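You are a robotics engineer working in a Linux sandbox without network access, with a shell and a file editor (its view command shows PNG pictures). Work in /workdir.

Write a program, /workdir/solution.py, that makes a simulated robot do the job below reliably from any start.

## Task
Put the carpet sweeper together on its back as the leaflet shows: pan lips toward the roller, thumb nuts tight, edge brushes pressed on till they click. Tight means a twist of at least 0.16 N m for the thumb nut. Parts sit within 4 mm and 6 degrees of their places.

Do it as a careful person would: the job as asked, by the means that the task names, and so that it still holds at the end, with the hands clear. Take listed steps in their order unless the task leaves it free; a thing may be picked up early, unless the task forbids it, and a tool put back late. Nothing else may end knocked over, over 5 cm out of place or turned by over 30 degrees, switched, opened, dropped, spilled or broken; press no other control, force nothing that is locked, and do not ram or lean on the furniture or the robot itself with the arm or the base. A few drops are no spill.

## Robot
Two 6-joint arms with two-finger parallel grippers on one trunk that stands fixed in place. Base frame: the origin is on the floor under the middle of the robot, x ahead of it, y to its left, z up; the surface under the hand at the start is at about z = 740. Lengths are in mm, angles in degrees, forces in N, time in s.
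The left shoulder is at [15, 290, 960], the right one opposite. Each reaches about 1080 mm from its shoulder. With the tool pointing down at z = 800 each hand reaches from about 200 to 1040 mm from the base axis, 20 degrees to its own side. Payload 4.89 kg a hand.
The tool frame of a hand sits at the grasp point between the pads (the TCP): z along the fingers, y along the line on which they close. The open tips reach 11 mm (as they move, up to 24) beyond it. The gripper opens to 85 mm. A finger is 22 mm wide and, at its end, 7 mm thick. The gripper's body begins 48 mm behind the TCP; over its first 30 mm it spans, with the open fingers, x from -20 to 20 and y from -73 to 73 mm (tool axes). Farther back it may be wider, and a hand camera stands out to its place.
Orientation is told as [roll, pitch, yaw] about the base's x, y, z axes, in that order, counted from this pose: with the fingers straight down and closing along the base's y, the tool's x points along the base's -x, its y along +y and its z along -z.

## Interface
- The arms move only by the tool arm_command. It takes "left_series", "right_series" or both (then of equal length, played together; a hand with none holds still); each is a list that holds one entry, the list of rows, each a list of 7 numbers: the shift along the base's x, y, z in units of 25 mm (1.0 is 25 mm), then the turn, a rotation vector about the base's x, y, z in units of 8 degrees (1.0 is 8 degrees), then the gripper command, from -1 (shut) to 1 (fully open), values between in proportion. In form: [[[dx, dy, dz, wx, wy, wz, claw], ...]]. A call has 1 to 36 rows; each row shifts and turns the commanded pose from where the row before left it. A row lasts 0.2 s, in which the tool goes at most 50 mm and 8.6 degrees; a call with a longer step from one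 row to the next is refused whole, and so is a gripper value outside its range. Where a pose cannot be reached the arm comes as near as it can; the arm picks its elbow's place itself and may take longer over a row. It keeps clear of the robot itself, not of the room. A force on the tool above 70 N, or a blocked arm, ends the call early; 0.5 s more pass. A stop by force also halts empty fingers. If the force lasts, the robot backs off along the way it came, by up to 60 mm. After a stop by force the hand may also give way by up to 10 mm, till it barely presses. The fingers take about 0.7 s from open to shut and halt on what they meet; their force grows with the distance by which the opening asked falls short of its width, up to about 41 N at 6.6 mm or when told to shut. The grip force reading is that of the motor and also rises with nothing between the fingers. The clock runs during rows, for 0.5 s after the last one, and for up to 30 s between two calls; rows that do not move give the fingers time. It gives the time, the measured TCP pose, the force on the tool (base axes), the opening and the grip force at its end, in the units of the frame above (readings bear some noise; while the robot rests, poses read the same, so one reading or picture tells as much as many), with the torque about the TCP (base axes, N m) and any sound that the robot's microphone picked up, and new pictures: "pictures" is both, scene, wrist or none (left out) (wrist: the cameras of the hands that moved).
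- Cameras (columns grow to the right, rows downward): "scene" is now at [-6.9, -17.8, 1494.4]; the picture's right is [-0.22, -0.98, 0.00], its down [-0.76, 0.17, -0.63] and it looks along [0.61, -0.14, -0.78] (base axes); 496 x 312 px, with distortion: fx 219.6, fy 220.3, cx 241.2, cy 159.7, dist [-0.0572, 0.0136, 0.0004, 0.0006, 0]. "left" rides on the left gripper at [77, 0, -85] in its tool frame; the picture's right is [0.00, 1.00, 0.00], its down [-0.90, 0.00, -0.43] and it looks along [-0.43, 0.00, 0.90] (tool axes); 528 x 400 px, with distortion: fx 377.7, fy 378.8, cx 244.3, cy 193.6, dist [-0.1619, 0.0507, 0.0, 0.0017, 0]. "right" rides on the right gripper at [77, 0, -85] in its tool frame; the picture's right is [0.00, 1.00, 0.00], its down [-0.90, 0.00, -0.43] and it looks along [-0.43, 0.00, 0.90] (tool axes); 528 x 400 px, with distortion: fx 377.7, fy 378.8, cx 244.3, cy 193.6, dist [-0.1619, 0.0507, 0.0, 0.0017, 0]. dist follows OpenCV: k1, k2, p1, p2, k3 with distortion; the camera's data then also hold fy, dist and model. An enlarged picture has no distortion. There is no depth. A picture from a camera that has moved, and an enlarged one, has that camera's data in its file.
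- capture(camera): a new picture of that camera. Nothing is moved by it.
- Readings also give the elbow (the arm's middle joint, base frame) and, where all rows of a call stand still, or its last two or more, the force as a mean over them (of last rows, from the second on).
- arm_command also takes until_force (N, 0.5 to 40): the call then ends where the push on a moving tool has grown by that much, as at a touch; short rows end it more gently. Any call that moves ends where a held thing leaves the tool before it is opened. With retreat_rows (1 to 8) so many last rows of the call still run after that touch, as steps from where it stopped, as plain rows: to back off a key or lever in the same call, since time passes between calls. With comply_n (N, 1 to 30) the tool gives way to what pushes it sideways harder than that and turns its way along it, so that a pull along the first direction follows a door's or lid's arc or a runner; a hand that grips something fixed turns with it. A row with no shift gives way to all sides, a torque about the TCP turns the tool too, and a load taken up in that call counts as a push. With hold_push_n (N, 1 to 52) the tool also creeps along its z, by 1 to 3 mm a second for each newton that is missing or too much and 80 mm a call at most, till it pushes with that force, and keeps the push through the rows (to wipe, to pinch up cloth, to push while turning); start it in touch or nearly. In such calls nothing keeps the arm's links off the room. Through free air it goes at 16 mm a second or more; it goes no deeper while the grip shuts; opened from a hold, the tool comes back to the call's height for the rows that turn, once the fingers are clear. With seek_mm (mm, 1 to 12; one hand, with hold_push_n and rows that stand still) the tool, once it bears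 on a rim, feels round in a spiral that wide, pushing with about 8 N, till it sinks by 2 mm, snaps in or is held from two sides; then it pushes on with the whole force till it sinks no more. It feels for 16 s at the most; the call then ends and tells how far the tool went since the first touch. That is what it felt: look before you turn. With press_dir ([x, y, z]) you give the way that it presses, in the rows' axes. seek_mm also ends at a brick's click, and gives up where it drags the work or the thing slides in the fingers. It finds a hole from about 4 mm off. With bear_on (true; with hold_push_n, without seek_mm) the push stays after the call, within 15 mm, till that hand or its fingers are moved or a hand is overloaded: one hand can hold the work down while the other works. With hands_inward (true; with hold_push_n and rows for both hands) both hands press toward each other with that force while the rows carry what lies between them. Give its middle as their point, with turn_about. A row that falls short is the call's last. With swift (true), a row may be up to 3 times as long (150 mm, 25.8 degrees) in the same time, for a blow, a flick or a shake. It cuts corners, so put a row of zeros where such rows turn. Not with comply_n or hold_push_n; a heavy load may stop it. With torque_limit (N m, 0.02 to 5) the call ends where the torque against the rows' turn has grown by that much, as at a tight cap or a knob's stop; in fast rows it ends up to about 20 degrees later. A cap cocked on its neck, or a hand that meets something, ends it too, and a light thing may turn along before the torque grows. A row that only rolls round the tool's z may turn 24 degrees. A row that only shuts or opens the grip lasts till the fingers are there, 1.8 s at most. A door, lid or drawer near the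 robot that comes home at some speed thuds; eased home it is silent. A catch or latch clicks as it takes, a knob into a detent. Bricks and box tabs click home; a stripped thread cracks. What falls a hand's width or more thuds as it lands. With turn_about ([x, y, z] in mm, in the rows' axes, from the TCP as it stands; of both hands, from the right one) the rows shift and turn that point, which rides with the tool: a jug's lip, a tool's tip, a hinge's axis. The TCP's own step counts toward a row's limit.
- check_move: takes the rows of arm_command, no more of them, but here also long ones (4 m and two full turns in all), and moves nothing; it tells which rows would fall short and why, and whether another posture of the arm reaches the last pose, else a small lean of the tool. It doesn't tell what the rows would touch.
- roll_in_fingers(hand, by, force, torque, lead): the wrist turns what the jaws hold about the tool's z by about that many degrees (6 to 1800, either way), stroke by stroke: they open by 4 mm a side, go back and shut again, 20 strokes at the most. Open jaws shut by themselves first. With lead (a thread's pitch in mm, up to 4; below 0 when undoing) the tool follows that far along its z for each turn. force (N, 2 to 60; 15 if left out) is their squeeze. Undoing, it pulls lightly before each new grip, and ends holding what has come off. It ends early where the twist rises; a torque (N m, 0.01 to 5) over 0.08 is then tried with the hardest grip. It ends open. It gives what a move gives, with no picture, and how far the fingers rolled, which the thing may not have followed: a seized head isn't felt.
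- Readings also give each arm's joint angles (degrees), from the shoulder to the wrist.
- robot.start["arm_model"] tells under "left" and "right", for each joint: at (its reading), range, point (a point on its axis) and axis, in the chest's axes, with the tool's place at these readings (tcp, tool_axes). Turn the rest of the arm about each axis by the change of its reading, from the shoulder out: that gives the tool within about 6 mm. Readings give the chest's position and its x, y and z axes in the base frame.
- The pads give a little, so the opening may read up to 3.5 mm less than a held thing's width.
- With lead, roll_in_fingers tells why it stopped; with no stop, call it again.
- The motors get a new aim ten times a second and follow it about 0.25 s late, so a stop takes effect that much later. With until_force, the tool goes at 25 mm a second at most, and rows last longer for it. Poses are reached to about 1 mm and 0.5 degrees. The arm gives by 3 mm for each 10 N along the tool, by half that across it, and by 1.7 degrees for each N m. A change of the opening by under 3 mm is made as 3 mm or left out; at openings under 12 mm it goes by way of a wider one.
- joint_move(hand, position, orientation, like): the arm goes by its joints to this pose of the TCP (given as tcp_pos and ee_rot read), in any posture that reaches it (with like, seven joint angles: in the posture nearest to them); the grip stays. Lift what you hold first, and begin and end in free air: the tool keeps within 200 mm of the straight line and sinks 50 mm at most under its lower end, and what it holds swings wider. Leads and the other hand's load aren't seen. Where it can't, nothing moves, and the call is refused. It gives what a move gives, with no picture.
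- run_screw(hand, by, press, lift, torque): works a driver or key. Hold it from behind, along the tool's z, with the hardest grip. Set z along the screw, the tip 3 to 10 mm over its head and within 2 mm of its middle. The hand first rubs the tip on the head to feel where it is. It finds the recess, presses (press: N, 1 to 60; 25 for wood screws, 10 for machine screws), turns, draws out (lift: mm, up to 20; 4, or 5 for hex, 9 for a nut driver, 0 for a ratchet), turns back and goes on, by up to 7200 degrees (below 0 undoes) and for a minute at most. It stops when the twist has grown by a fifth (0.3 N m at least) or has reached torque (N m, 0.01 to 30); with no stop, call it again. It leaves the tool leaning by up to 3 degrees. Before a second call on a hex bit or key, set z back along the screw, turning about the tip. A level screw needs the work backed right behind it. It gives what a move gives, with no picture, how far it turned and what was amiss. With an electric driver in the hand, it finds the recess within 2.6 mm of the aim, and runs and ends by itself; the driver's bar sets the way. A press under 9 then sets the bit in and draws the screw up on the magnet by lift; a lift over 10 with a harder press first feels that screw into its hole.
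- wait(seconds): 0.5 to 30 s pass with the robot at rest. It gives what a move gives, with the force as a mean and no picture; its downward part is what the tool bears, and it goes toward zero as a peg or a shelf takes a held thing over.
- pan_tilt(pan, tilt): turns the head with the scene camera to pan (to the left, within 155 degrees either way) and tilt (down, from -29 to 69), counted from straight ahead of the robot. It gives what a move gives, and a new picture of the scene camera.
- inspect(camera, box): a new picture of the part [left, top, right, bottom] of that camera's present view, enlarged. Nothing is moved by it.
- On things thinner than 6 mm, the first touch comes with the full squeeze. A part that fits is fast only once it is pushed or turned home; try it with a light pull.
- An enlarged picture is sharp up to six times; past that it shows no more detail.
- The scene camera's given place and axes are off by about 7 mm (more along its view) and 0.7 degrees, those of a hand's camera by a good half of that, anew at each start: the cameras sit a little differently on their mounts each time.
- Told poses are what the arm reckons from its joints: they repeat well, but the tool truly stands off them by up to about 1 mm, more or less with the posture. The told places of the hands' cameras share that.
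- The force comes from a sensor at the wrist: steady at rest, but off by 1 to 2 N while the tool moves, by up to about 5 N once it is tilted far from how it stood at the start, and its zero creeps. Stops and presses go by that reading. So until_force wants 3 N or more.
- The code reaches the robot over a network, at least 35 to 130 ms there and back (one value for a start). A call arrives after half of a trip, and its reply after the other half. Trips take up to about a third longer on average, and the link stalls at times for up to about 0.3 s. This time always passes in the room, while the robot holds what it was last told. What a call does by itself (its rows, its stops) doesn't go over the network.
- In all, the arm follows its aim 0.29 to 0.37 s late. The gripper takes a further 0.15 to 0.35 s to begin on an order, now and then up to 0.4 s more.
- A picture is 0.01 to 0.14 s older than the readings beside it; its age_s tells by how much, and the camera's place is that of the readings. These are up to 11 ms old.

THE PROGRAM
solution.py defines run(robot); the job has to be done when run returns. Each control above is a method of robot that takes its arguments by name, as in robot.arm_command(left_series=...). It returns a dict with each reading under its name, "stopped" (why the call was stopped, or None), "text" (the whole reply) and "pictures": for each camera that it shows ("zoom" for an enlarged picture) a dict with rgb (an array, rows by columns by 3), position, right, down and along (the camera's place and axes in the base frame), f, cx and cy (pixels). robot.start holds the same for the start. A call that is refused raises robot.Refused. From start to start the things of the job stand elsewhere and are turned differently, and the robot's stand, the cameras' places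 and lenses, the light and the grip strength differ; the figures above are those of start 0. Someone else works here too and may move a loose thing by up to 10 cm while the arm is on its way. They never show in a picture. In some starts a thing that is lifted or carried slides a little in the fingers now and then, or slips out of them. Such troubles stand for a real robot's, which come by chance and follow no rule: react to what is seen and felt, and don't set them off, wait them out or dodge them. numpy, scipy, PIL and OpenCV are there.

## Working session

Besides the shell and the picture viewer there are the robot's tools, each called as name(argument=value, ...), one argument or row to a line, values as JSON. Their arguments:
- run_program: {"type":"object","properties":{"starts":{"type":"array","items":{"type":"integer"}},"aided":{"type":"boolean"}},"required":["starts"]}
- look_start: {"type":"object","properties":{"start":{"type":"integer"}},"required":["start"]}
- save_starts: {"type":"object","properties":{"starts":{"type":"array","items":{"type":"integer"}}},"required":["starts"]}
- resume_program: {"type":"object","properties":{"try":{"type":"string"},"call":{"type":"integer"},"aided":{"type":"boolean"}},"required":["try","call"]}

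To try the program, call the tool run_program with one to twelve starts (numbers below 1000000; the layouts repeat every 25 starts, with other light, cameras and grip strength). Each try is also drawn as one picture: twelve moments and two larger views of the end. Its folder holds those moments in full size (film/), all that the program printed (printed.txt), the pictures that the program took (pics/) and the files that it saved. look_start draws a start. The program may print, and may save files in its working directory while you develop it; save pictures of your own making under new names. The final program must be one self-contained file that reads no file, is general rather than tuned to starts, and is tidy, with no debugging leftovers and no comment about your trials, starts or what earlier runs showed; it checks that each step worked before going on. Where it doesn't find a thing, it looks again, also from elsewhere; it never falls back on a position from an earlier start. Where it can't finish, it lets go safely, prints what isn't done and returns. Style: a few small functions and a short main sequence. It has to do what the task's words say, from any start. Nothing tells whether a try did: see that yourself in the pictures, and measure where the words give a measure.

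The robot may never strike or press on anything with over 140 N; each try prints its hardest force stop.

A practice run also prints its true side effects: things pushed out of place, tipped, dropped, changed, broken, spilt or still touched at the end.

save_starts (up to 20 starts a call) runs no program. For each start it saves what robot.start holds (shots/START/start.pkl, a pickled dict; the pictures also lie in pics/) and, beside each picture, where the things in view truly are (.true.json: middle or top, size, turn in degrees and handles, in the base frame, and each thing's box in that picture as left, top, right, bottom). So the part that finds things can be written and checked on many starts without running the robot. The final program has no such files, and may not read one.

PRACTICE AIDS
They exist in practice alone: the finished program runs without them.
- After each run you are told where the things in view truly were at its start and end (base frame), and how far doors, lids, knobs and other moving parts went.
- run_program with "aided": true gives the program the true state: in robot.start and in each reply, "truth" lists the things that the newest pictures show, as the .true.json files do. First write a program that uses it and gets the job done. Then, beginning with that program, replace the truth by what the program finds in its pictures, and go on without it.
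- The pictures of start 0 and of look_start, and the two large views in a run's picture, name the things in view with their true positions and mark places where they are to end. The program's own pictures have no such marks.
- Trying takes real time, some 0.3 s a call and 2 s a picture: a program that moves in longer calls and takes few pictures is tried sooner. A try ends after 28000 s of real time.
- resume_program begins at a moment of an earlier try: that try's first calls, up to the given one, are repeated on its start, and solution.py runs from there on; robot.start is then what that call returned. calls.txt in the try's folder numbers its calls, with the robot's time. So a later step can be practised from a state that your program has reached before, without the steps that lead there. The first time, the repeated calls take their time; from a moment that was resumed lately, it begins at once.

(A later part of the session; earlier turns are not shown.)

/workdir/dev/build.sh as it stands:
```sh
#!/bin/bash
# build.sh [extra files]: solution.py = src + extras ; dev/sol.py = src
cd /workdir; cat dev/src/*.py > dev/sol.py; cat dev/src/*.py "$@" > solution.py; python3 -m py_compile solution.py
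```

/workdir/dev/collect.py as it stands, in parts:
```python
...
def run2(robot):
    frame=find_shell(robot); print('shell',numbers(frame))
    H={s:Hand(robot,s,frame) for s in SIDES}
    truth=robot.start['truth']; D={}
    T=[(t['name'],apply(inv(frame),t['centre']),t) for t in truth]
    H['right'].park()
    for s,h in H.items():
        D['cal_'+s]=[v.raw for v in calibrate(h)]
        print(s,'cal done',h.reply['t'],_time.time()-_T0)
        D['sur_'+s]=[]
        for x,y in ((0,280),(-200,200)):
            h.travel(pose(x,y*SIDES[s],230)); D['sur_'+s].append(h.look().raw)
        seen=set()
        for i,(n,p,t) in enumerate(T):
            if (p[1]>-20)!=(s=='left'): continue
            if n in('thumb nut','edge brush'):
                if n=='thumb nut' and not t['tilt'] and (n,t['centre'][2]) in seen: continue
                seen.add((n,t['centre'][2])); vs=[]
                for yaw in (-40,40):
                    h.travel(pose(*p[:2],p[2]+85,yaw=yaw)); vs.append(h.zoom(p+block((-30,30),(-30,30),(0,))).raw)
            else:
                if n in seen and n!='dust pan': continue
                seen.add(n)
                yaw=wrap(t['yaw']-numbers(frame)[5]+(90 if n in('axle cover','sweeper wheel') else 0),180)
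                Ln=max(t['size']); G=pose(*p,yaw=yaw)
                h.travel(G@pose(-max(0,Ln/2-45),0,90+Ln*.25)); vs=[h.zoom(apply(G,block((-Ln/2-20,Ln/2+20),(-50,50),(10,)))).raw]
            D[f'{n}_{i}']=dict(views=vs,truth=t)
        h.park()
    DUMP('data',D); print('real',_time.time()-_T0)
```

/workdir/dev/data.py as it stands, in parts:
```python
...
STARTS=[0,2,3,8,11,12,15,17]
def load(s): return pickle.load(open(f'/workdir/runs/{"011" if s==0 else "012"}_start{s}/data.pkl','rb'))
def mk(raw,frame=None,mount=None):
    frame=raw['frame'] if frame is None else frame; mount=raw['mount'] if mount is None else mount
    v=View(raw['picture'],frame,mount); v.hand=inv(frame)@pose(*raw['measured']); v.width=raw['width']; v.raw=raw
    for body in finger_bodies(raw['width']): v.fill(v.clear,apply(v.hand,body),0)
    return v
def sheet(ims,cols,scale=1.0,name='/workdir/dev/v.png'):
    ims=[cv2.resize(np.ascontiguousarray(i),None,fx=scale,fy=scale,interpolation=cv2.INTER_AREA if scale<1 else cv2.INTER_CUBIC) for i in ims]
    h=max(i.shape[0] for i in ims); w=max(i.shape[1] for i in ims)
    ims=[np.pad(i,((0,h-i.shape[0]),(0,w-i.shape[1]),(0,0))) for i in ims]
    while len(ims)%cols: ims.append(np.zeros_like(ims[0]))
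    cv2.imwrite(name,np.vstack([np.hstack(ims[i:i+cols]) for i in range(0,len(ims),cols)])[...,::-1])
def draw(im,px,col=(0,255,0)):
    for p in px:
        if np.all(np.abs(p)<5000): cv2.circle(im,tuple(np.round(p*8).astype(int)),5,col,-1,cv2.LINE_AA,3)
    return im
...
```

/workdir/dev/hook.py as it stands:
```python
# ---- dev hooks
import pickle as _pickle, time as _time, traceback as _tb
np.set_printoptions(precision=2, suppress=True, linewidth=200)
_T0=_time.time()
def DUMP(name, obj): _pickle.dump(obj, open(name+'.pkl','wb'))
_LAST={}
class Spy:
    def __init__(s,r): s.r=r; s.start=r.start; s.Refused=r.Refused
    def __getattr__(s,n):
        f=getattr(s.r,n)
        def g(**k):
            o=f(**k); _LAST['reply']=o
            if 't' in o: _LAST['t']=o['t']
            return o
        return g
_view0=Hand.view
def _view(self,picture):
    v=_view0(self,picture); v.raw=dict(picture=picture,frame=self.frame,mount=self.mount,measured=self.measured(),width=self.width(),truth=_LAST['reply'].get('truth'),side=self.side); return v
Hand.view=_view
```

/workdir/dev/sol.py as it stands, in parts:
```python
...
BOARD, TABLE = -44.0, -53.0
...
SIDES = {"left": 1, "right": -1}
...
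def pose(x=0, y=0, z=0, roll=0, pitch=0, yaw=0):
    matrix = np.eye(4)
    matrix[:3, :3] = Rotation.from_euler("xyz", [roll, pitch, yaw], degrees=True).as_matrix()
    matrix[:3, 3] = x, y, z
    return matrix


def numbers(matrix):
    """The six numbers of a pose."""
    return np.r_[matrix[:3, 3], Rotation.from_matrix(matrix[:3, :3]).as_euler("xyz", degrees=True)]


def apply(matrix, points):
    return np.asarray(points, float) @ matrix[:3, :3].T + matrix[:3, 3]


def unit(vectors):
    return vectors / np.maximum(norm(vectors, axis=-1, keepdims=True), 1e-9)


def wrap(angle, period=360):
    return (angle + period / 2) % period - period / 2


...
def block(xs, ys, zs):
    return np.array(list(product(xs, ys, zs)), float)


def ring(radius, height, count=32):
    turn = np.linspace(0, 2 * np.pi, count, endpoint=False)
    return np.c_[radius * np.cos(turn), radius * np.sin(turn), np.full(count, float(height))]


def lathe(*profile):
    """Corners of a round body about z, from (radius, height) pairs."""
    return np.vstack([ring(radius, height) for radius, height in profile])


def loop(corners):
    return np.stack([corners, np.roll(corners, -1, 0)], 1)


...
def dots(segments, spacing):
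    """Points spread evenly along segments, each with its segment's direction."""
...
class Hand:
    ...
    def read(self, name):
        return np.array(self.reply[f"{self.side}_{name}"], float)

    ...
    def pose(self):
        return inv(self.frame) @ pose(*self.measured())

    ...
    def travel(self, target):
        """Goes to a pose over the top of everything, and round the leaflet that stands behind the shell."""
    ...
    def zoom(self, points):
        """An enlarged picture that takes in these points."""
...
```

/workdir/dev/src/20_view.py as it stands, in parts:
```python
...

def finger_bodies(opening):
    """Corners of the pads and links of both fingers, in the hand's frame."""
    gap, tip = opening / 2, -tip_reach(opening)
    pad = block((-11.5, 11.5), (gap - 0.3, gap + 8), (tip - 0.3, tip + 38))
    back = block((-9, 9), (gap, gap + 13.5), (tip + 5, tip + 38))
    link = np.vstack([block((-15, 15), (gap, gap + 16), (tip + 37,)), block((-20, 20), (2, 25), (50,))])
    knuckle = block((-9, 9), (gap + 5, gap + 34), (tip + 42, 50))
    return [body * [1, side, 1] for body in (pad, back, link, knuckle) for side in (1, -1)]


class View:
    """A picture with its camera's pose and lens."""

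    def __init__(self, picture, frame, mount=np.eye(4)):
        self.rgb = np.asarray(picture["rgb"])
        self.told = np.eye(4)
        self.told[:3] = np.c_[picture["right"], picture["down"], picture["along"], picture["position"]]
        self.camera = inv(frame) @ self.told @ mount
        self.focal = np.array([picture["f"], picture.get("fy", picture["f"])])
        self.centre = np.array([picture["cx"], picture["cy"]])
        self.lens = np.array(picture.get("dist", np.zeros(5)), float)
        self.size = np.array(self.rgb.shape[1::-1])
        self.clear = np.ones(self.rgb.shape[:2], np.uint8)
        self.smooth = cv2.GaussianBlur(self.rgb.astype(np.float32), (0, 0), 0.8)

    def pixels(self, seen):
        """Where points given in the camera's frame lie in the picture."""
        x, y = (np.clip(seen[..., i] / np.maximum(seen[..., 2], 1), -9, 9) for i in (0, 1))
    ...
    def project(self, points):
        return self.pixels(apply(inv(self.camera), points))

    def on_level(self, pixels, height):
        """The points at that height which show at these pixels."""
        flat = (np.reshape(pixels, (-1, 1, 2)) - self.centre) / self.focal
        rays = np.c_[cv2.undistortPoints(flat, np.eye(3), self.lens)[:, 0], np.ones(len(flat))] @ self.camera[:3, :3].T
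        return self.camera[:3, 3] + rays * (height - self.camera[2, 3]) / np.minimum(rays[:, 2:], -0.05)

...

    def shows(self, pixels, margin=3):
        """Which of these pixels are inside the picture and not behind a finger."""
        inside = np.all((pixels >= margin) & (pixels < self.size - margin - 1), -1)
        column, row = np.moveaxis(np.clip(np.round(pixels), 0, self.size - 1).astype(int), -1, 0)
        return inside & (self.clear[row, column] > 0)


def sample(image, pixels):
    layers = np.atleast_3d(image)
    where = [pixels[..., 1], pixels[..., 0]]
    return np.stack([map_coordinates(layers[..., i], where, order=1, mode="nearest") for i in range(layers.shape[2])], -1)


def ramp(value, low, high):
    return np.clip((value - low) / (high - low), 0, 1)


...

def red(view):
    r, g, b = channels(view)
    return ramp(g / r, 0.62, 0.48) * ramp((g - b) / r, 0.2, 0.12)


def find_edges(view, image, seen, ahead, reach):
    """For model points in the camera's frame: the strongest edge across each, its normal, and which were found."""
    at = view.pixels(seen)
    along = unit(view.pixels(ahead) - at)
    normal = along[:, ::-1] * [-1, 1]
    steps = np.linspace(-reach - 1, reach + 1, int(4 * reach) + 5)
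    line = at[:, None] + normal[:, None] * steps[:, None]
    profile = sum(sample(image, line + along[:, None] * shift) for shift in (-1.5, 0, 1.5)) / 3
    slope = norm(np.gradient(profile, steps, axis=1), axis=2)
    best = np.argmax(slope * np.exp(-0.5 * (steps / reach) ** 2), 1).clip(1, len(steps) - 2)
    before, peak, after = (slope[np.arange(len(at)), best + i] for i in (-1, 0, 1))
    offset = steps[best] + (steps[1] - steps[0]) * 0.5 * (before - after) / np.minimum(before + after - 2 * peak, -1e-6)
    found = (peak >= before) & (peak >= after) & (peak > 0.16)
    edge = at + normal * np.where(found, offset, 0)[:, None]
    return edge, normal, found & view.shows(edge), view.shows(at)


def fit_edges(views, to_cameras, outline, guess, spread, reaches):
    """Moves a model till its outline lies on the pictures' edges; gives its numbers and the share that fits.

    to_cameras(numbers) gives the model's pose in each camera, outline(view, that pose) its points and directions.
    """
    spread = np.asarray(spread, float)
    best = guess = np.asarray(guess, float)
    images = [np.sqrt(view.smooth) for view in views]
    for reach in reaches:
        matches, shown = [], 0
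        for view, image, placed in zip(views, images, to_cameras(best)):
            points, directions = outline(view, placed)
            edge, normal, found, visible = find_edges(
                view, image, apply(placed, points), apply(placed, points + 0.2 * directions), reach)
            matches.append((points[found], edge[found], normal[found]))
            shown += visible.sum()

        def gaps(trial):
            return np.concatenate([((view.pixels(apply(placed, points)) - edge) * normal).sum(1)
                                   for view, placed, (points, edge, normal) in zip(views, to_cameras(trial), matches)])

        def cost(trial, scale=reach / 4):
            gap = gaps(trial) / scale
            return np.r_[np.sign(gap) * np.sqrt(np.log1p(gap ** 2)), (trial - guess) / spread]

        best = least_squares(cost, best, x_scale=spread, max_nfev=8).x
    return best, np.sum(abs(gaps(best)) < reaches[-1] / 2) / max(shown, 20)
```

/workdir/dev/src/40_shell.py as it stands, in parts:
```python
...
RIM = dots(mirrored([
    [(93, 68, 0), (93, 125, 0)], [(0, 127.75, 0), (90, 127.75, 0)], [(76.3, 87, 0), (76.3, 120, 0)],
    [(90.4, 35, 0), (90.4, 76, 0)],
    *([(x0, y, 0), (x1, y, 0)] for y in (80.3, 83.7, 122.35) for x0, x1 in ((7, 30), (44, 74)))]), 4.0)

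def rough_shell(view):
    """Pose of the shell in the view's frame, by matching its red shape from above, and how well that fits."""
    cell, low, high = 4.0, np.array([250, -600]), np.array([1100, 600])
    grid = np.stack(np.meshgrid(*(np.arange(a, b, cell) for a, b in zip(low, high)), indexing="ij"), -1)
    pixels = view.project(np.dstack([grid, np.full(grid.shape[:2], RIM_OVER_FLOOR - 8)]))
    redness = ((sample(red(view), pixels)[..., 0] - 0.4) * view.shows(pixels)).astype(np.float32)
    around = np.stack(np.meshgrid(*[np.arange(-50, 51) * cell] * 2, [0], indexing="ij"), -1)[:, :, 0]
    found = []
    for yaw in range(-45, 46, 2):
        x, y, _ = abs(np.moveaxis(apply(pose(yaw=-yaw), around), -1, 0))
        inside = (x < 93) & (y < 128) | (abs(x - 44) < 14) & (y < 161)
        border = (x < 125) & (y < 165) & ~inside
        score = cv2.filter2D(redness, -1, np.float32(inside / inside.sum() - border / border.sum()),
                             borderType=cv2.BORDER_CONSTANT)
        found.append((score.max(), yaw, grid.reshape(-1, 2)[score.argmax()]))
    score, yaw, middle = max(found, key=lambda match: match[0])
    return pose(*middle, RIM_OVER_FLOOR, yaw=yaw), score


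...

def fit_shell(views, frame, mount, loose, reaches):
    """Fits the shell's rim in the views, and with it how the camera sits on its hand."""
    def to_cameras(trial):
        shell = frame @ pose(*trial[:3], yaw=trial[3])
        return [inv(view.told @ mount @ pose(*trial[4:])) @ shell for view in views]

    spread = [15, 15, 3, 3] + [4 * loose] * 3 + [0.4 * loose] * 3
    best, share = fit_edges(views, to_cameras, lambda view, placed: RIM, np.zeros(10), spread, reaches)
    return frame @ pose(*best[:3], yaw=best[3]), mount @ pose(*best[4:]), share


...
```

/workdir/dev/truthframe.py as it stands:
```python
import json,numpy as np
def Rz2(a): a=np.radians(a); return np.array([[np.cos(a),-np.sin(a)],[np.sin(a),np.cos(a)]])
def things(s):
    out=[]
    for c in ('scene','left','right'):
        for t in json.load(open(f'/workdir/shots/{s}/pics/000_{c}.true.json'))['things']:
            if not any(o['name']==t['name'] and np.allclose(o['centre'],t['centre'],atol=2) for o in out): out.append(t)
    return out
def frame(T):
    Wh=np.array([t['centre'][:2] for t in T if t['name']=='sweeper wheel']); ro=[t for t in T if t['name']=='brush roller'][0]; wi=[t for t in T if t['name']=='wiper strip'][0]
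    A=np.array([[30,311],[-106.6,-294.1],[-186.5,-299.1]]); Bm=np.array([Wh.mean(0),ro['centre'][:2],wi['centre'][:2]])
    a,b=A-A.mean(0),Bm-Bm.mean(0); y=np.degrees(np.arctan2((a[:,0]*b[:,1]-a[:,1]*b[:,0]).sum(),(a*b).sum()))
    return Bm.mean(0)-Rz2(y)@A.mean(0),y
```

View /workdir/dev/v.png

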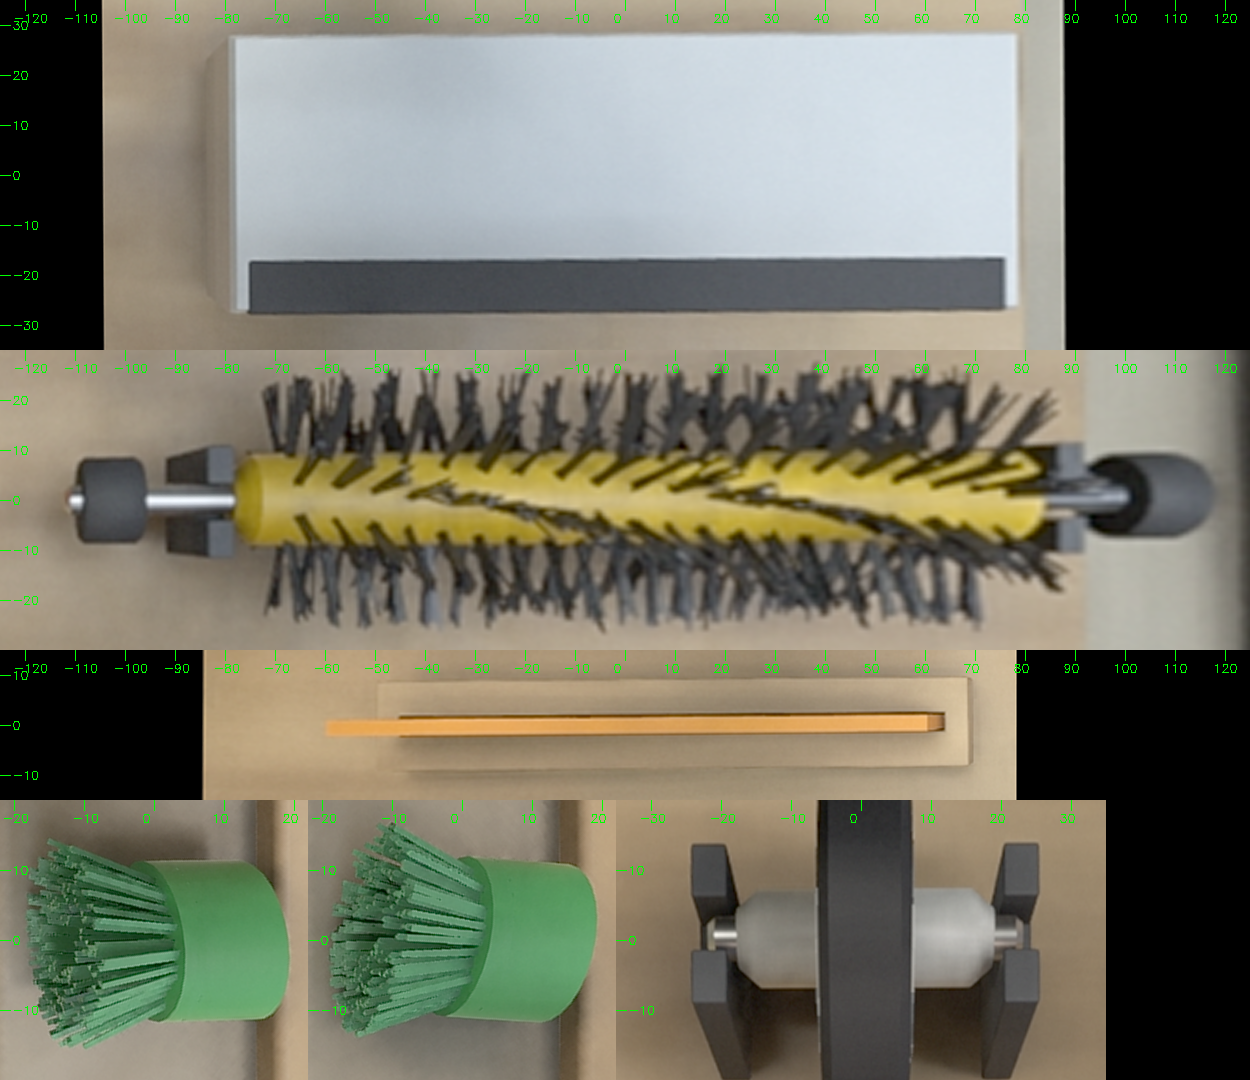

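```bash
cd /workdir/dev; python3 - <<'E'
p='src/20_view.py'; s=open(p).read()
s=s.replace('''    def __init__(self, picture, frame, mount=np.eye(4)):''','''    def __init__(self, picture, frame, mount=np.eye(4), wood=WOOD):''')
s=s.replace('''        self.smooth = cv2.GaussianBlur(self.rgb.astype(np.float32), (0, 0), 0.8)
''','''        self.smooth = cv2.GaussianBlur(self.rgb.astype(np.float32), (0, 0), 0.8)
        red, green, blue = np.moveaxis(np.log((self.smooth + 3) / wood), -1, 0)
        self.redness, self.blueness, self.lightness = red - green, blue - green, green - np.median(green)
''')
s=s.replace('''def finger_bodies''','''WOOD = np.array([148.0, 122.0, 90.0])


def finger_bodies''')
a=s.index('def ramp('); b=s.index('def find_edges')
s=s[:a]+'''def red(view):
    return (view.redness > 0.45) & (view.blueness > -0.3)


def yellow(view):
    return (view.blueness < -0.33) & (abs(view.redness - 0.2) < 0.45)


def green(view):
    return (view.redness < -0.42) & (view.blueness < 0.2)


def blue(view):
    return (view.redness < -0.33) & (view.blueness > 0.4)


def black(view):
    return (view.lightness < -0.5) & (abs(view.redness + 0.2) < 0.2) & (view.blueness > 0.17)


def edge_scores(view, outline, poses, blur=2.0):
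    """How well an outline lies on the picture's edges in each of these poses."""
    slopes = np.dstack(np.gradient(cv2.GaussianBlur(np.sqrt(view.smooth), (0, 0), blur), axis=(1, 0)))
    points, directions = outline
    placed = inv(view.camera) @ poses
    at, ahead = (view.pixels(np.einsum("nij,mj->nmi", placed[:, :3, :3], some) + placed[:, None, :3, 3])
                 for some in (points, points + directions))
    along, shown = unit(ahead - at), view.shows(at)
    slope = slopes[view.index(at)]
    across = norm(slope[..., :3] * along[..., 1:] - slope[..., 3:] * along[..., :1], axis=-1)
    return (np.minimum(across * blur, 0.25) * shown).sum(1) / np.maximum(shown.sum(1), 0.3 * len(points))


'''+s[b:]
s=s.replace('''    def shows(self, pixels, margin=3):
        """Which of these pixels are inside the picture and not behind a finger."""
        inside = np.all((pixels >= margin) & (pixels < self.size - margin - 1), -1)
        column, row = np.moveaxis(np.clip(np.round(pixels), 0, self.size - 1).astype(int), -1, 0)
        return inside & (self.clear[row, column] > 0)
''','''    def index(self, pixels):
        column, row = np.moveaxis(np.clip(np.round(pixels), 0, self.size - 1).astype(int), -1, 0)
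        return row, column

    def shows(self, pixels, margin=3):
        """Which of these pixels are inside the picture and not behind a finger."""
        inside = np.all((pixels >= margin) & (pixels < self.size - margin - 1), -1)
        return inside & (self.clear[self.index(pixels)] > 0)
''')
open(p,'w').write(s)

p='src/40_shell.py'; s=open(p).read()
s=s.replace('''    *([(x0, y, 0), (x1, y, 0)] for y in (80.3, 83.7, 122.35) for x0, x1 in ((7, 30), (44, 74)))]), 4.0)''','''    *([(x0, y, 0), (x1, y, 0)] for y in (80.3, 83.7, 122.35) for x0, x1 in ((7, 30), (44, 74)))]) - [0, 0, 0.5], 4.0)''')
s=s.replace('''((sample(red(view), pixels)[..., 0] - 0.4) * view.shows(pixels))''','''((red(view)[view.index(pixels)] - 0.4) * view.shows(pixels))''')
s=s[:s.index('def fit_shell')]+'''def fit_shell(views):
    """The shell's pose and how the camera sits on its hand, as changes to what the views were made with."""
    spread = np.array([15, 15, 0.7, 3, 4, 4, 4, 0.4, 0.4, 0.4])

    def to_cameras(trial):
        return [inv(view.camera @ pose(*trial[4:])) @ pose(*trial[:3], yaw=trial[3]) for view in views]

    shifts = np.array([pose(x, y, yaw=yaw) for x, y, yaw in product(range(-39, 40, 3), range(-39, 40, 3), (-2, 0, 2))])
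    sparse = [part[::3] for part in RIM]
    corners = block((-93, 93), (-128, 128), (0,))
    seen = [apply(inv(view.camera) @ shifts[edge_scores(view, sparse, shifts).argmax()], corners) for view in views]

    def cost(trial):
        gaps = [apply(placed, corners) - found for placed, found in zip(to_cameras(trial), seen)]
        return np.r_[np.ravel(gaps) / 3, trial / spread]

    guess = least_squares(cost, np.zeros(10), loss="cauchy").x
    best, share = fit_edges(views, to_cameras, lambda view, placed: RIM, guess, spread, (6, 4, 3, 2, 2))
    return pose(*best[:3], yaw=best[3]), pose(*best[4:]), share


def calibrate(hand):
    """Looks at the shell with the hand turned, lowered and leaning, to place both it and the camera."""
    side = SIDES[hand.side]
    views = []
    for stand in (pose(-75, 25 * side, 200), pose(-25, 45 * side, 160, yaw=90 * side), pose(-25, 45 * side, 160, yaw=-90 * side),
                  pose(-40, 45 * side, 85), pose(-110, 30 * side, 110, pitch=-28), pose(-45, 45 * side, 170, pitch=14)):
        hand.travel(stand)
        views.append(hand.zoom(block((-100, 100), (-135, 135), (0,))))
    return views


'''
open(p,'w').write(s)
p='src/20_view.py'; s=open(p).read()
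s=s.replace('''    best = guess = np.asarray(guess, float)
''','''    best = np.asarray(guess, float)
''').replace("(trial - guess) / spread]","trial / spread]")
open(p,'w').write(s)
E
cat > src/50_parts.py <<'E'
# ---------------------------------------------------------------- the parts

@dataclass
class Kind:
    """A kind of part. Its own frame has its middle as the origin, and the jaws close on it along y."""
    name: str
    colour: callable        # picks out the mark in a picture
    mark: np.ndarray        # corners of the convex body by which it is found
    bodies: list            # convex bodies whose outlines show as edges
    rests: list             # (height of its middle, tilt) for each way in which it may lie
    freedom: tuple          # how far it may be from such a rest, in the six numbers of a pose
    seats: list
    width: float
    screen: np.ndarray = None   # corners of bristles, which hide the bodies' edges

    @property
    def round(self):
        return self.freedom[5] < 1


def rod(axis, *profile):
    return np.roll(lathe(*profile), axis + 1, 1)


PAN = Kind(
    "dust pan", black, block((-75.5, 75.5), (17.3, 28), (20,)),
    [block((-75.5, 75.5), (17.3, 28), (20.2,)), block((-78.7, 78.7), (-27.7, 27.7), (19.7,))],
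    [(-25, 0)], (20, 20, 5, 6, 6, 10), [pose(61.2, 0, -20, yaw=90), pose(-61.2, 0, -20, yaw=-90)], 56)
ROLLER = Kind(
    "brush roller", yellow, rod(0, (9, -78), (9, 78)),
    [rod(0, (9, -78), (9, 78)), *(rod(0, (8.5, 98 * end), (8.5, 110 * end)) for end in (1, -1))],
    [(-13, 0)], (20, 20, 5, 0.01, 3, 10), [pose(0, 0, -10, yaw=90)], 50, rod(0, (25, -62), (25, 62)))
WIPER = Kind(
    "wiper strip", yellow, block((-60, 60), (-1.5, 1.5), (-2, 16)),
    [block((-60, 60), (-1.5, 1.5), (16,))],
    [(-26, 0)], (20, 20, 3, 3, 2, 10), [pose(95.2, 0, -2, yaw=90)], 3)
WHEEL = Kind(
    "wheel", black, rod(1, (25.5, -6), (25.5, 6)),
    [rod(1, (24.8, -6), (26, -4.8), (26, 4.8), (24.8, 6)),
     *(rod(1, (6.8, 6 * end), (6.8, 15.5 * end), (4, 18.2 * end)) for end in (1, -1))],
    [(-13, 0)], (20, 20, 4, 4, 0.01, 10), [pose(x, y, -10) for y in (-103, 103) for x in (36, -36)], 12)
COVER = Kind(
    "axle cover", blue, block((-93, 93), (-22.35, 22.35), (-1.5, 1.5)),
    [block((-93, 93), (-22.35, 22.35), (-1.5, 1.5)),
     *(block(np.multiply(xs, end), (-y, y), (1.5,)) for xs, y in (((9.3, 62.5), 8.5), ((80.6, 87.4), 3.4)) for end in (1, -1))],
    [(-33, 0)], (20, 20, 6, 4, 4, 10), [pose(0, y, 1.5) for y in (-103, 103)], 44.7)
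NUT = Kind(
    "thumb nut", yellow, lathe((11.4, -6), (11.4, 6)),
    [lathe((11.4, -5.7), (11.4, 5.7)), ring(11, 6), ring(2.8, 6)],
    [(-40, 0), (-42, 35), (-41, 90)], (20, 20, 8, 15, 15, 0.01),
    [pose(x, y, 9) for y in (-103, 103) for x in (84, -84)], 22.7)
BRUSH = Kind(
    "edge brush", green, lathe((11, -14), (11, 0), (14.3, 13.5)),
    [lathe((11, -14), (11, 0))],
    [(-32, 0), (-41, 81)], (20, 20, 8, 15, 15, 0.01),
    [pose(x, y, 1.5) for x in (44, -44) for y in (-148, 148)], 22, lathe((10, 0), (16, 14)))


def blobs(view, kind):
    """Outlines of the patches of the mark's colour that are not far too small for it."""
    scale = view.focal[0] / (view.camera[2, 3] - BOARD) * abs(view.camera[2, 2])
    mask = kind.colour(view).astype(np.uint8) * view.clear
    if kind.screen is not None:
        mask = cv2.morphologyEx(mask, cv2.MORPH_CLOSE, np.ones((int(5 * scale) | 1,) * 2, np.uint8))
    mask = cv2.morphologyEx(mask, cv2.MORPH_OPEN, np.ones((int(1.5 * scale) | 1,) * 2, np.uint8))
    contours = cv2.findContours(mask, cv2.RETR_EXTERNAL, cv2.CHAIN_APPROX_NONE)[0]
    return [contour[:, 0] for contour in contours if cv2.contourArea(contour) > 100 * scale ** 2]


def fit_mark(kind, sightings, guess):
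    """Fits the mark's outline to a patch in each view; gives the pose and how many mm are left amiss."""
    targets = []
    for view, blob in sightings:
        turns = np.radians(cv2.minAreaRect(blob)[2] + np.arange(0, 360, 15))
        ways = np.c_[np.cos(turns), np.sin(turns)]
        extents = blob @ ways.T
        whole = view.shows(blob[extents.argmax(0)] + 3 * ways, 1)
        targets.append((view, ways, extents.max(0) + 0.5, whole, norm(guess[:3, 3] - view.camera[:3, 3]) / view.focal[0]))

    def gaps(trial):
        corners = apply(guess @ pose(*trial), kind.mark)
        found = [(((view.project(corners) @ ways.T).max(0) - extent) * mm, whole) for view, ways, extent, whole, mm in targets]
        return np.concatenate([np.where(whole, gap, np.minimum(gap, 0) + 0.05 * gap) for gap, whole in found])

    best = least_squares(lambda trial: np.r_[gaps(trial), trial / kind.freedom], np.zeros(6),
                         x_scale=kind.freedom, loss="soft_l1", max_nfev=12)
    return guess @ pose(*best.x), np.sqrt(np.mean(best.fun ** 2))


def outline_of(kind):
    def outline(view, placed):
        def contour(corners):
            seen = view.pixels(apply(placed, corners)).astype(np.float32)
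            return cv2.convexHull(seen, returnPoints=False)[:, 0], seen

        spacing = 4 * norm(placed[:3, 3]) / view.focal[0]
        points, directions = dots(np.vstack([loop(body[contour(body)[0]]) for body in kind.bodies]), spacing)
        if kind.screen is None:
            return points, directions
        order, seen = contour(kind.screen)
        free = np.array([cv2.pointPolygonTest(seen[order], pixel, False) < 0 for pixel in view.pixels(apply(placed, points))])
        return points[free], directions[free]
    return outline


def refine(kind, views, guess, freedom=None, reach=2.0):
    """Fits a part's edges near a guess; gives its pose and the share of its edges that were found there."""
    scale = np.mean([view.focal[0] / norm(guess[:3, 3] - view.camera[:3, 3]) for view in views])
    reaches = np.maximum(np.array([reach, reach, reach / 2, reach / 3, 0.5]) * scale, 2)
    best, share = fit_edges(views, lambda trial: [inv(view.camera) @ guess @ pose(*trial) for view in views],
                            outline_of(kind), np.zeros(6), freedom or kind.freedom, reaches)
    return guess @ pose(*best), share


def guesses(kind, view, blob):
    """The poses that a patch suggests; none if its size is wrong."""
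    middle, extent = kind.mark.mean(0), np.ptp(kind.mark, axis=0)
    for height, tilt in kind.rests:
        flat = view.on_level(blob, height + middle[2])[:, :2].astype(np.float32)
        centre, sides, yaw = cv2.minAreaRect(flat)
        if 0.6 < max(sides) / extent.max() < 2 and min(sides) < 2 * np.median(extent) + 10:
            yaw += 90 * (sides[1] > sides[0])
            for turn in range(0, 360, 60) if tilt else (0, 180) if kind is PAN else (0, 90) if kind is WHEEL else (0,):
                placed = pose(*centre, height, pitch=tilt, yaw=yaw + turn)
                yield placed @ pose(*-middle[:2])


def find_parts(kind, views, near=None):
    """The parts of this kind in the first view, checked against the others; (pose, share) for each."""
    patches = [blobs(view, kind) for view in views]
    found = []
    for blob in patches[0]:
        fits = []
        for guess in guesses(kind, views[0], blob):
            if on_table(guess) and (near is None or norm(guess[:2, 3] - near[:2]) < 45):
                sightings = [(views[0], blob)]
                for view, others in zip(views[1:], patches[1:]):
                    pixel = view.project(apply(guess, kind.mark.mean(0)))
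                    sightings += [(view, other) for other in sorted(others, key=lambda b: norm(b.mean(0) - pixel))[:1]]
                fits.append(fit_mark(kind, sightings, guess))
        fits.sort(key=lambda fit: fit[1])
        refined = [(*refine(kind, views, placed), amiss) for placed, amiss in fits[:2] if amiss < min(5, 1.5 * fits[0][1] + 0.1)]
        found += sorted(refined, key=lambda fit: -fit[1])[:1]
    return found


def on_table(placed):
    x, y = placed[:2, 3]
    return -270 < x < (175 if -190 < y < 225 else 330) and abs(y) < 500


E
sed -i 's/^def mk(raw,frame=None,mount=None):/def mk(raw,frame=None,mount=None,wood=WOOD):/; s/v=View(raw\[.picture.\],frame,mount);/v=View(raw["picture"],frame,mount,wood);/' data.py
cat >> data.py <<'E'
def calib(s,side,D):
    raws=D['cal_'+side]; f,m,share=fit_shell([mk(r) for r in raws]); F=raws[0]['frame']@f
    v=mk(D['sur_'+side][1],F,m); px=v.project(block(np.arange(-225,-100,8),np.arange(-390,390,8),(BOARD,)))
    return F,m,np.median(v.smooth[v.index(px[v.shows(px)])],0)+3
def show(v,kind,P,im=None,col=(0,255,0)):
    im=v.rgb.copy() if im is None else im; pl=inv(v.camera)@P
    return draw(im,v.pixels(apply(pl,outline_of(kind)(v,pl)[0])),col)
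KINDS={'dust pan':PAN,'brush roller':ROLLER,'wiper strip':WIPER,'sweeper wheel':WHEEL,'axle cover':COVER,'thumb nut':NUT,'edge brush':BRUSH}
E
./build.sh dev/hook.py dev/collect.py; cat > t.py <<'E'
from data import *
C={}
for s in STARTS:
    D=load(s)
    for side in SIDES: C[s,side]=calib(s,side,D)
pickle.dump(C,open('cal.pkl','wb'))
for s in range(20):
    st=pickle.load(open(f'../shots/{s}/start.pkl','rb')); F,sc=rough_shell(View(st['pictures']['scene'],np.eye(4))); xy,yaw=truthframe.frame(truthframe.things(s))
    print(s,np.round(F[:2,3]-xy),round(numbers(F)[5]-yaw,1),round(sc,2),end=' | ')
E
python3 t.py; cat > t2.py <<'E'
from data import *
C=pickle.load(open('cal.pkl','rb'))
for s in STARTS:
    D=load(s)
    for k in D:
        if k[:3] in('cal','sur'): continue
        t=D[k]['truth']; kind=KINDS[t['name']]; side=D[k]['views'][0]['side']; vs=[mk(r,*C[s,side]) for r in D[k]['views']]
        G=inv(C[s,side][0])@pose(*t['centre'],yaw=t['yaw']); t0=time.time()
        if len(sys.argv)>1 and sys.argv[1] not in k: continue
        R=find_parts(kind,vs,G[:3,3])
        print(s,k[:9],t['tilt'],*[(P[:3,3]-G[:3,3],'yaw',round(wrap(numbers(P)[5]-numbers(G)[5],180),1) if not kind.round else 0,'tilt',round(np.degrees(np.arccos(P[2,2])),1),round(sh,2),round(am,2)) for P,sh,am in R],round(time.time()-t0,1))
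E
python3 t2.py | sed 's/np.float64//g; s/array//g; s/[()\x27,]//g' | sort -k2,2 -s
```

```text
0 [-4. 11.] -1.3 0.77 | 1 [-2. -7.] 0.6 0.76 | 2 [7. 3.] 0.7 0.77 | 3 [-7. 13.] 0.6 0.76 | 4 [-18.   9.] -0.2 0.79 | 5 [-12.   2.] -1.5 0.81 | 6 [ 4. -0.] 0.0 0.78 | 7 [14.  5.] -0.2 0.72 | 8 [-4. -0.] 0.1 0.76 | 9 [ 4. 19.] -0.2 0.75 | 10 [ 5. -3.] -0.8 0.76 | 11 [-12.  -5.] -0.0 0.8 | 12 [-3. 16.] -0.9 0.73 | 13 [-2.  6.] -0.6 0.8 | 14 [-4.  8.] 0.7 0.81 | 15 [-9.  5.] 0.4 0.8 | 16 [16. 14.] 0.7 0.71 | 17 [26. -4.] 0.2 0.7 | 18 [-19.  -4.] 1.5 0.78 | 19 [-15.   8.] 0.7 0.76 | 0 axle cove 0 [-0.47 -0.35 -0.26] yaw -89.5 tilt 0.4 0.78 0.15 0.1
2 axle cove 0 [-0.86  0.15  1.1 ] yaw -89.4 tilt 0.3 0.72 0.15 0.1
3 axle cove 0 [ 0.66 -0.74 -0.84] yaw -89.4 tilt 0.3 0.82 0.16 0.1
8 axle cove 0 [-0.32 -0.5   0.4 ] yaw -89.8 tilt 0.4 0.75 0.19 0.1
11 axle cove 0 [ 0.54 -0.52 -0.36] yaw -89.8 tilt 0.5 0.73 0.18 0.1
12 axle cove 0 [ 0.54 -0.17  1.02] yaw -89.8 tilt 0.5 0.74 0.14 0.1
15 axle cove 0 [ 0.24 -0.64  0.31] yaw 89.6 tilt 0.4 0.82 0.15 0.1
17 axle cove 0 [ 0.52 -0.03  1.64] yaw -89.8 tilt 0.1 0.72 0.2 0.1
0 brush rol 11 [-0.11  1.25 -4.19] yaw 0.5 tilt 0.1 0.61 0.65 0.1
2 brush rol 11 [-0.18  2.87 -3.75] yaw 0.4 tilt 0.7 0.62 0.48 0.1
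3 brush rol 11 [ 0.06  0.42 -1.09] yaw 0.4 tilt 1.3 0.46 0.65 0.1
8 brush rol 11 [ 0.38 -2.13 -3.3 ] yaw -0.0 tilt 0.3 0.36 0.76 0.1
11 brush rol 11 [ 0.47 -2.34 -0.55] yaw 0.3 tilt 0.4 0.44 0.66 0.1
12 brush rol 11 [2.3  4.18 0.71] yaw 0.0 tilt 1.5 0.45 0.42 0.1
15 brush rol 11 [-0.61 -1.29 -0.  ] yaw -0.2 tilt 0.2 0.46 0.61 0.1
17 brush rol 11 [ 0.39 -2.3  -3.02] yaw -0.2 tilt 1.5 0.38 0.66 0.1
0 dust pan_ 0 [ 0.35 -0.66 -0.24] yaw 0.4 tilt 0.8 0.8 0.18 0.1
0 dust pan_ 0 [-0.1  -1.41  0.28] yaw 0.5 tilt 0.3 0.81 0.23 0.1
2 dust pan_ 4 [1.49 0.19 0.6 ] yaw -0.0 tilt 4.9 0.82 0.64 0.1
2 dust pan_ 0 [0.25 0.72 0.72] yaw -0.1 tilt 0.9 0.8 0.17 0.1
3 dust pan_ 0 [-0.47 -1.28  0.36] yaw 0.5 tilt 0.2 0.77 0.25 0.1
3 dust pan_ 0 [-0.42 -0.9  -0.01] yaw 0.5 tilt 0.8 0.79 0.21 0.1
8 dust pan_ 5 [-0.26  0.28  1.47] yaw 0.2 tilt 5.9 0.74 0.39 0.1
8 dust pan_ 0 [-0.13 -0.3   1.02] yaw -0.0 tilt 0.4 0.79 0.33 0.1
11 dust pan_ 10 [-0.89 -0.81  1.25] yaw 0.5 tilt 10.7 0.86 0.32 0.1
11 dust pan_ 0 [ 0.43 -0.59 -0.09] yaw 0.2 tilt 0.6 0.79 0.22 0.1
12 dust pan_ 8 [-0.82 -1.    2.89] yaw -0.1 tilt 7.7 0.85 1.25 0.1
12 dust pan_ 0 [1.84 1.13 2.02] yaw 0.1 tilt 0.1 0.79 0.22 0.1
15 dust pan_ 4 [-0.4   0.88 -0.07] yaw 0.4 tilt 5.2 0.81 1.85 0.1
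15 dust pan_ 0 [-0.57  0.5  -0.77] yaw -0.3 tilt 0.4 0.81 0.26 0.1
17 dust pan_ 0 [-0.44  0.63  1.58] yaw 0.5 tilt 1.0 0.78 0.21 0.1
17 dust pan_ 0 [-0.41  0.1   1.14] yaw -0.0 tilt 0.7 0.79 0.29 0.1
0 edge brus 0 [-1.51 -0.53  0.02] yaw 0 tilt 4.3 0.86 0.31 0.2
0 edge brus 0 [ 0.55 -0.25 -0.33] yaw 0 tilt 1.9 0.99 0.28 0.3
2 edge brus 0 [ 0.63  0.24 -0.77] yaw 0 tilt 0.5 0.86 0.24 0.2
2 edge brus 81 [0.46 1.17 0.68] yaw 0 tilt 83.9 0.7 0.52 0.3
3 edge brus 0 [ 0.38 -0.02 -0.6 ] yaw 0 tilt 2.4 0.86 0.27 0.2
3 edge brus 0 [ 0.74 -0.14 -1.39] yaw 0 tilt 2.2 0.83 0.37 0.2
8 edge brus 81 [0.44 0.15 0.35] yaw 0 tilt 83.4 0.69 0.23 0.2
8 edge brus 0 [-0.02 -0.73  0.27] yaw 0 tilt 2.5 0.76 0.51 0.2
11 edge brus 0 [ 0.15 -1.48 -1.92] yaw 0 tilt 5.9 0.89 0.39 0.2
11 edge brus 0 [ 0.46 -1.46 -0.81] yaw 0 tilt 7.9 0.71 0.34 0.2
12 edge brus 0 [ 2.06 -0.96  0.27] yaw 0 tilt 10.8 0.47 0.52 0.3
12 edge brus 0 [2.89 0.98 4.92] yaw 0 tilt 19.7 0.4 0.69 0.2
15 edge brus 81 [-0.4   0.24  1.49] yaw 0 tilt 83.2 0.7 0.25 0.2
15 edge brus 0 [ 0.39 -0.58  2.85] yaw 0 tilt 2.4 0.78 0.3 0.2
17 edge brus 0 [0.03 0.33 0.65] yaw 0 tilt 1.8 0.9 0.62 0.2
17 edge brus 0 [-0.11  0.49  0.89] yaw 0 tilt 2.5 0.93 0.51 0.2
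0 sweeper w 11 [ 0.63 -0.18 -1.69] yaw -89.3 tilt 0.2 0.67 0.69 0.1
2 sweeper w 11 [ 1.65  0.27 -3.1 ] yaw -89.2 tilt 0.3 0.56 0.63 0.1
3 sweeper w 11 [ 1.28 -0.4  -1.99] yaw -89.5 tilt 0.1 0.72 0.69 0.1
8 sweeper w 11 [ 0.46 -0.54 -2.11] yaw -89.6 tilt 0.4 0.6 0.82 0.1
11 sweeper w 11 [ 0.86 -0.53 -1.9 ] yaw -89.8 tilt 0.1 0.63 0.6 0.1
12 sweeper w 11 [ 1.08  1.12 -2.36] yaw -89.9 tilt 0.2 0.7 0.76 0.1
15 sweeper w 11 [0.97 0.09 0.41] yaw 89.7 tilt 0.0 0.75 0.63 0.1
17 sweeper w 11 [-0.65 -0.36  1.48] yaw 89.2 tilt 2.0 0.48 0.67 0.1
0 thumb nut 0 [ 0.17 -0.84 -1.33] yaw 0 tilt 5.0 0.58 0.33 0.4
0 thumb nut 42 [ 0.76 -0.64 -2.37] yaw 0 tilt 34.0 0.5 0.49 0.4
2 thumb nut 28 [ 0.49  0.06 -2.6 ] yaw 0 tilt 29.5 0.49 0.51 0.7
2 thumb nut 0 [ 0.35  0.57 -1.82] yaw 0 tilt 4.7 0.46 0.38 0.7
2 thumb nut 34 [ 0.04  0.13 -1.  ] yaw 0 tilt 35.8 0.44 0.42 0.7
2 thumb nut 0 [-0.1   0.72 -1.39] yaw 0 tilt 3.3 0.47 0.54 0.6
3 thumb nut 0 [-0.1  -0.24 -1.05] yaw 0 tilt 5.2 0.53 0.34 0.4
3 thumb nut 90 [ 0.37 -0.46 -0.9 ] yaw 0 tilt 90.7 0.63 0.56 0.4
8 thumb nut 0 [-0.25 -0.46 -1.55] yaw 0 tilt 6.1 0.45 0.34 0.4
11 thumb nut 34 [ 41.82 -24.06   1.06] yaw 0 tilt 1.7 0.54 0.44 [ 0.08  0.13 -0.99] yaw 0 tilt 38.6 0.46 0.41 1.0
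11 thumb nut 0 [-0.28 -0.06 -1.65] yaw 0 tilt 4.5 0.48 0.52 0.5
11 thumb nut 0 [ 0.03 -0.3  -1.54] yaw 0 tilt 5.6 0.52 0.29 [-41.22  23.9   -3.48] yaw 0 tilt 34.2 0.57 0.42 0.7
12 thumb nut 0 [ 0.78  0.37 -0.1 ] yaw 0 tilt 5.0 0.5 0.38 0.6
12 thumb nut 30 [ 0.37  0.69 -0.41] yaw 0 tilt 32.7 0.46 0.47 0.5
12 thumb nut 36 [ 1.42 -0.01  0.25] yaw 0 tilt 41.2 0.44 0.47 0.5
15 thumb nut 0 [0.92 0.02 0.57] yaw 0 tilt 2.8 0.56 0.35 0.4
15 thumb nut 35 [ 1.1  -0.06  1.14] yaw 0 tilt 37.8 0.5 0.48 0.4
15 thumb nut 36 [0.94 0.25 0.74] yaw 0 tilt 38.2 0.47 0.52 0.4
15 thumb nut 31 [1.16 0.45 1.24] yaw 0 tilt 33.4 0.52 0.47 0.4
17 thumb nut 0 [ 0.78 -0.12  0.52] yaw 0 tilt 5.3 0.52 0.45 0.5
17 thumb nut 0 [0.6  0.57 0.86] yaw 0 tilt 4.9 0.47 0.61 0.4
17 thumb nut 32 [0.6  0.77 1.04] yaw 0 tilt 32.8 0.44 0.61 0.4
0 wiper str 0 [ 0.24 -1.58  5.51] yaw 0.5 tilt 1.1 0.91 0.29 0.1
2 wiper str 0 [-0.07 -0.92  4.74] yaw 0.3 tilt 2.3 0.87 0.22 0.0
3 wiper str 0 [-0.21 -4.59  7.25] yaw 0.6 tilt 4.6 0.94 0.24 0.1
8 wiper str 0 [0.17 1.15 1.48] yaw 0.1 tilt 0.3 0.81 0.2 0.1
11 wiper str 0 [-0.22  3.04  5.81] yaw 0.4 tilt 3.3 0.86 0.22 0.1
12 wiper str 0 [1.41 1.41 2.61] yaw 0.1 tilt 0.9 0.9 0.19 0.0
15 wiper str 0 [-0.37  1.99  2.11] yaw -0.2 tilt 1.4 0.89 0.25 0.1
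17 wiper str 0 [-0.14  0.47  1.51] yaw -0.0 tilt 0.5 0.83 0.26 0.1
```

```bash
cd /workdir/dev; cat > t.py <<'E'
from data import *
C=pickle.load(open('cal.pkl','rb')); ims=[]
for s,k,crop in ((11,'thumb nut_12',90),(15,'thumb nut_11',90),(12,'edge brush_14',120),(12,'edge brush_15',120),(11,'sweeper wheel_3',130),(15,'edge brush_14',120)):
    D=load(s); t=D[k]['truth']; kind=KINDS[t['name']]; side=D[k]['views'][0]['side']; vs=[mk(r,*C[s,side]) for r in D[k]['views']]
    G=inv(C[s,side][0])@pose(*t['centre'],yaw=t['yaw']); P=min(find_parts(kind,vs,G[:3,3]),key=lambda f:norm(f[0][:3,3]-G[:3,3]))[0]
    v=vs[0]; S=240/crop; im=cv2.resize((255*(v.rgb/255.)**.7).astype(np.uint8),None,fx=S,fy=S,interpolation=cv2.INTER_CUBIC); pl=inv(v.camera)@P
    draw(im,(v.pixels(apply(pl,outline_of(kind)(v,pl)[0]))+.5)*S-.5,(255,0,255)); c=(v.project(P[:3,3])*S).astype(int); ims.append(im[max(0,c[1]-240):c[1]+240,max(0,c[0]-240):c[0]+240])
sheet(ims,3)
E
python3 t.py
```

```text
(no output)
```

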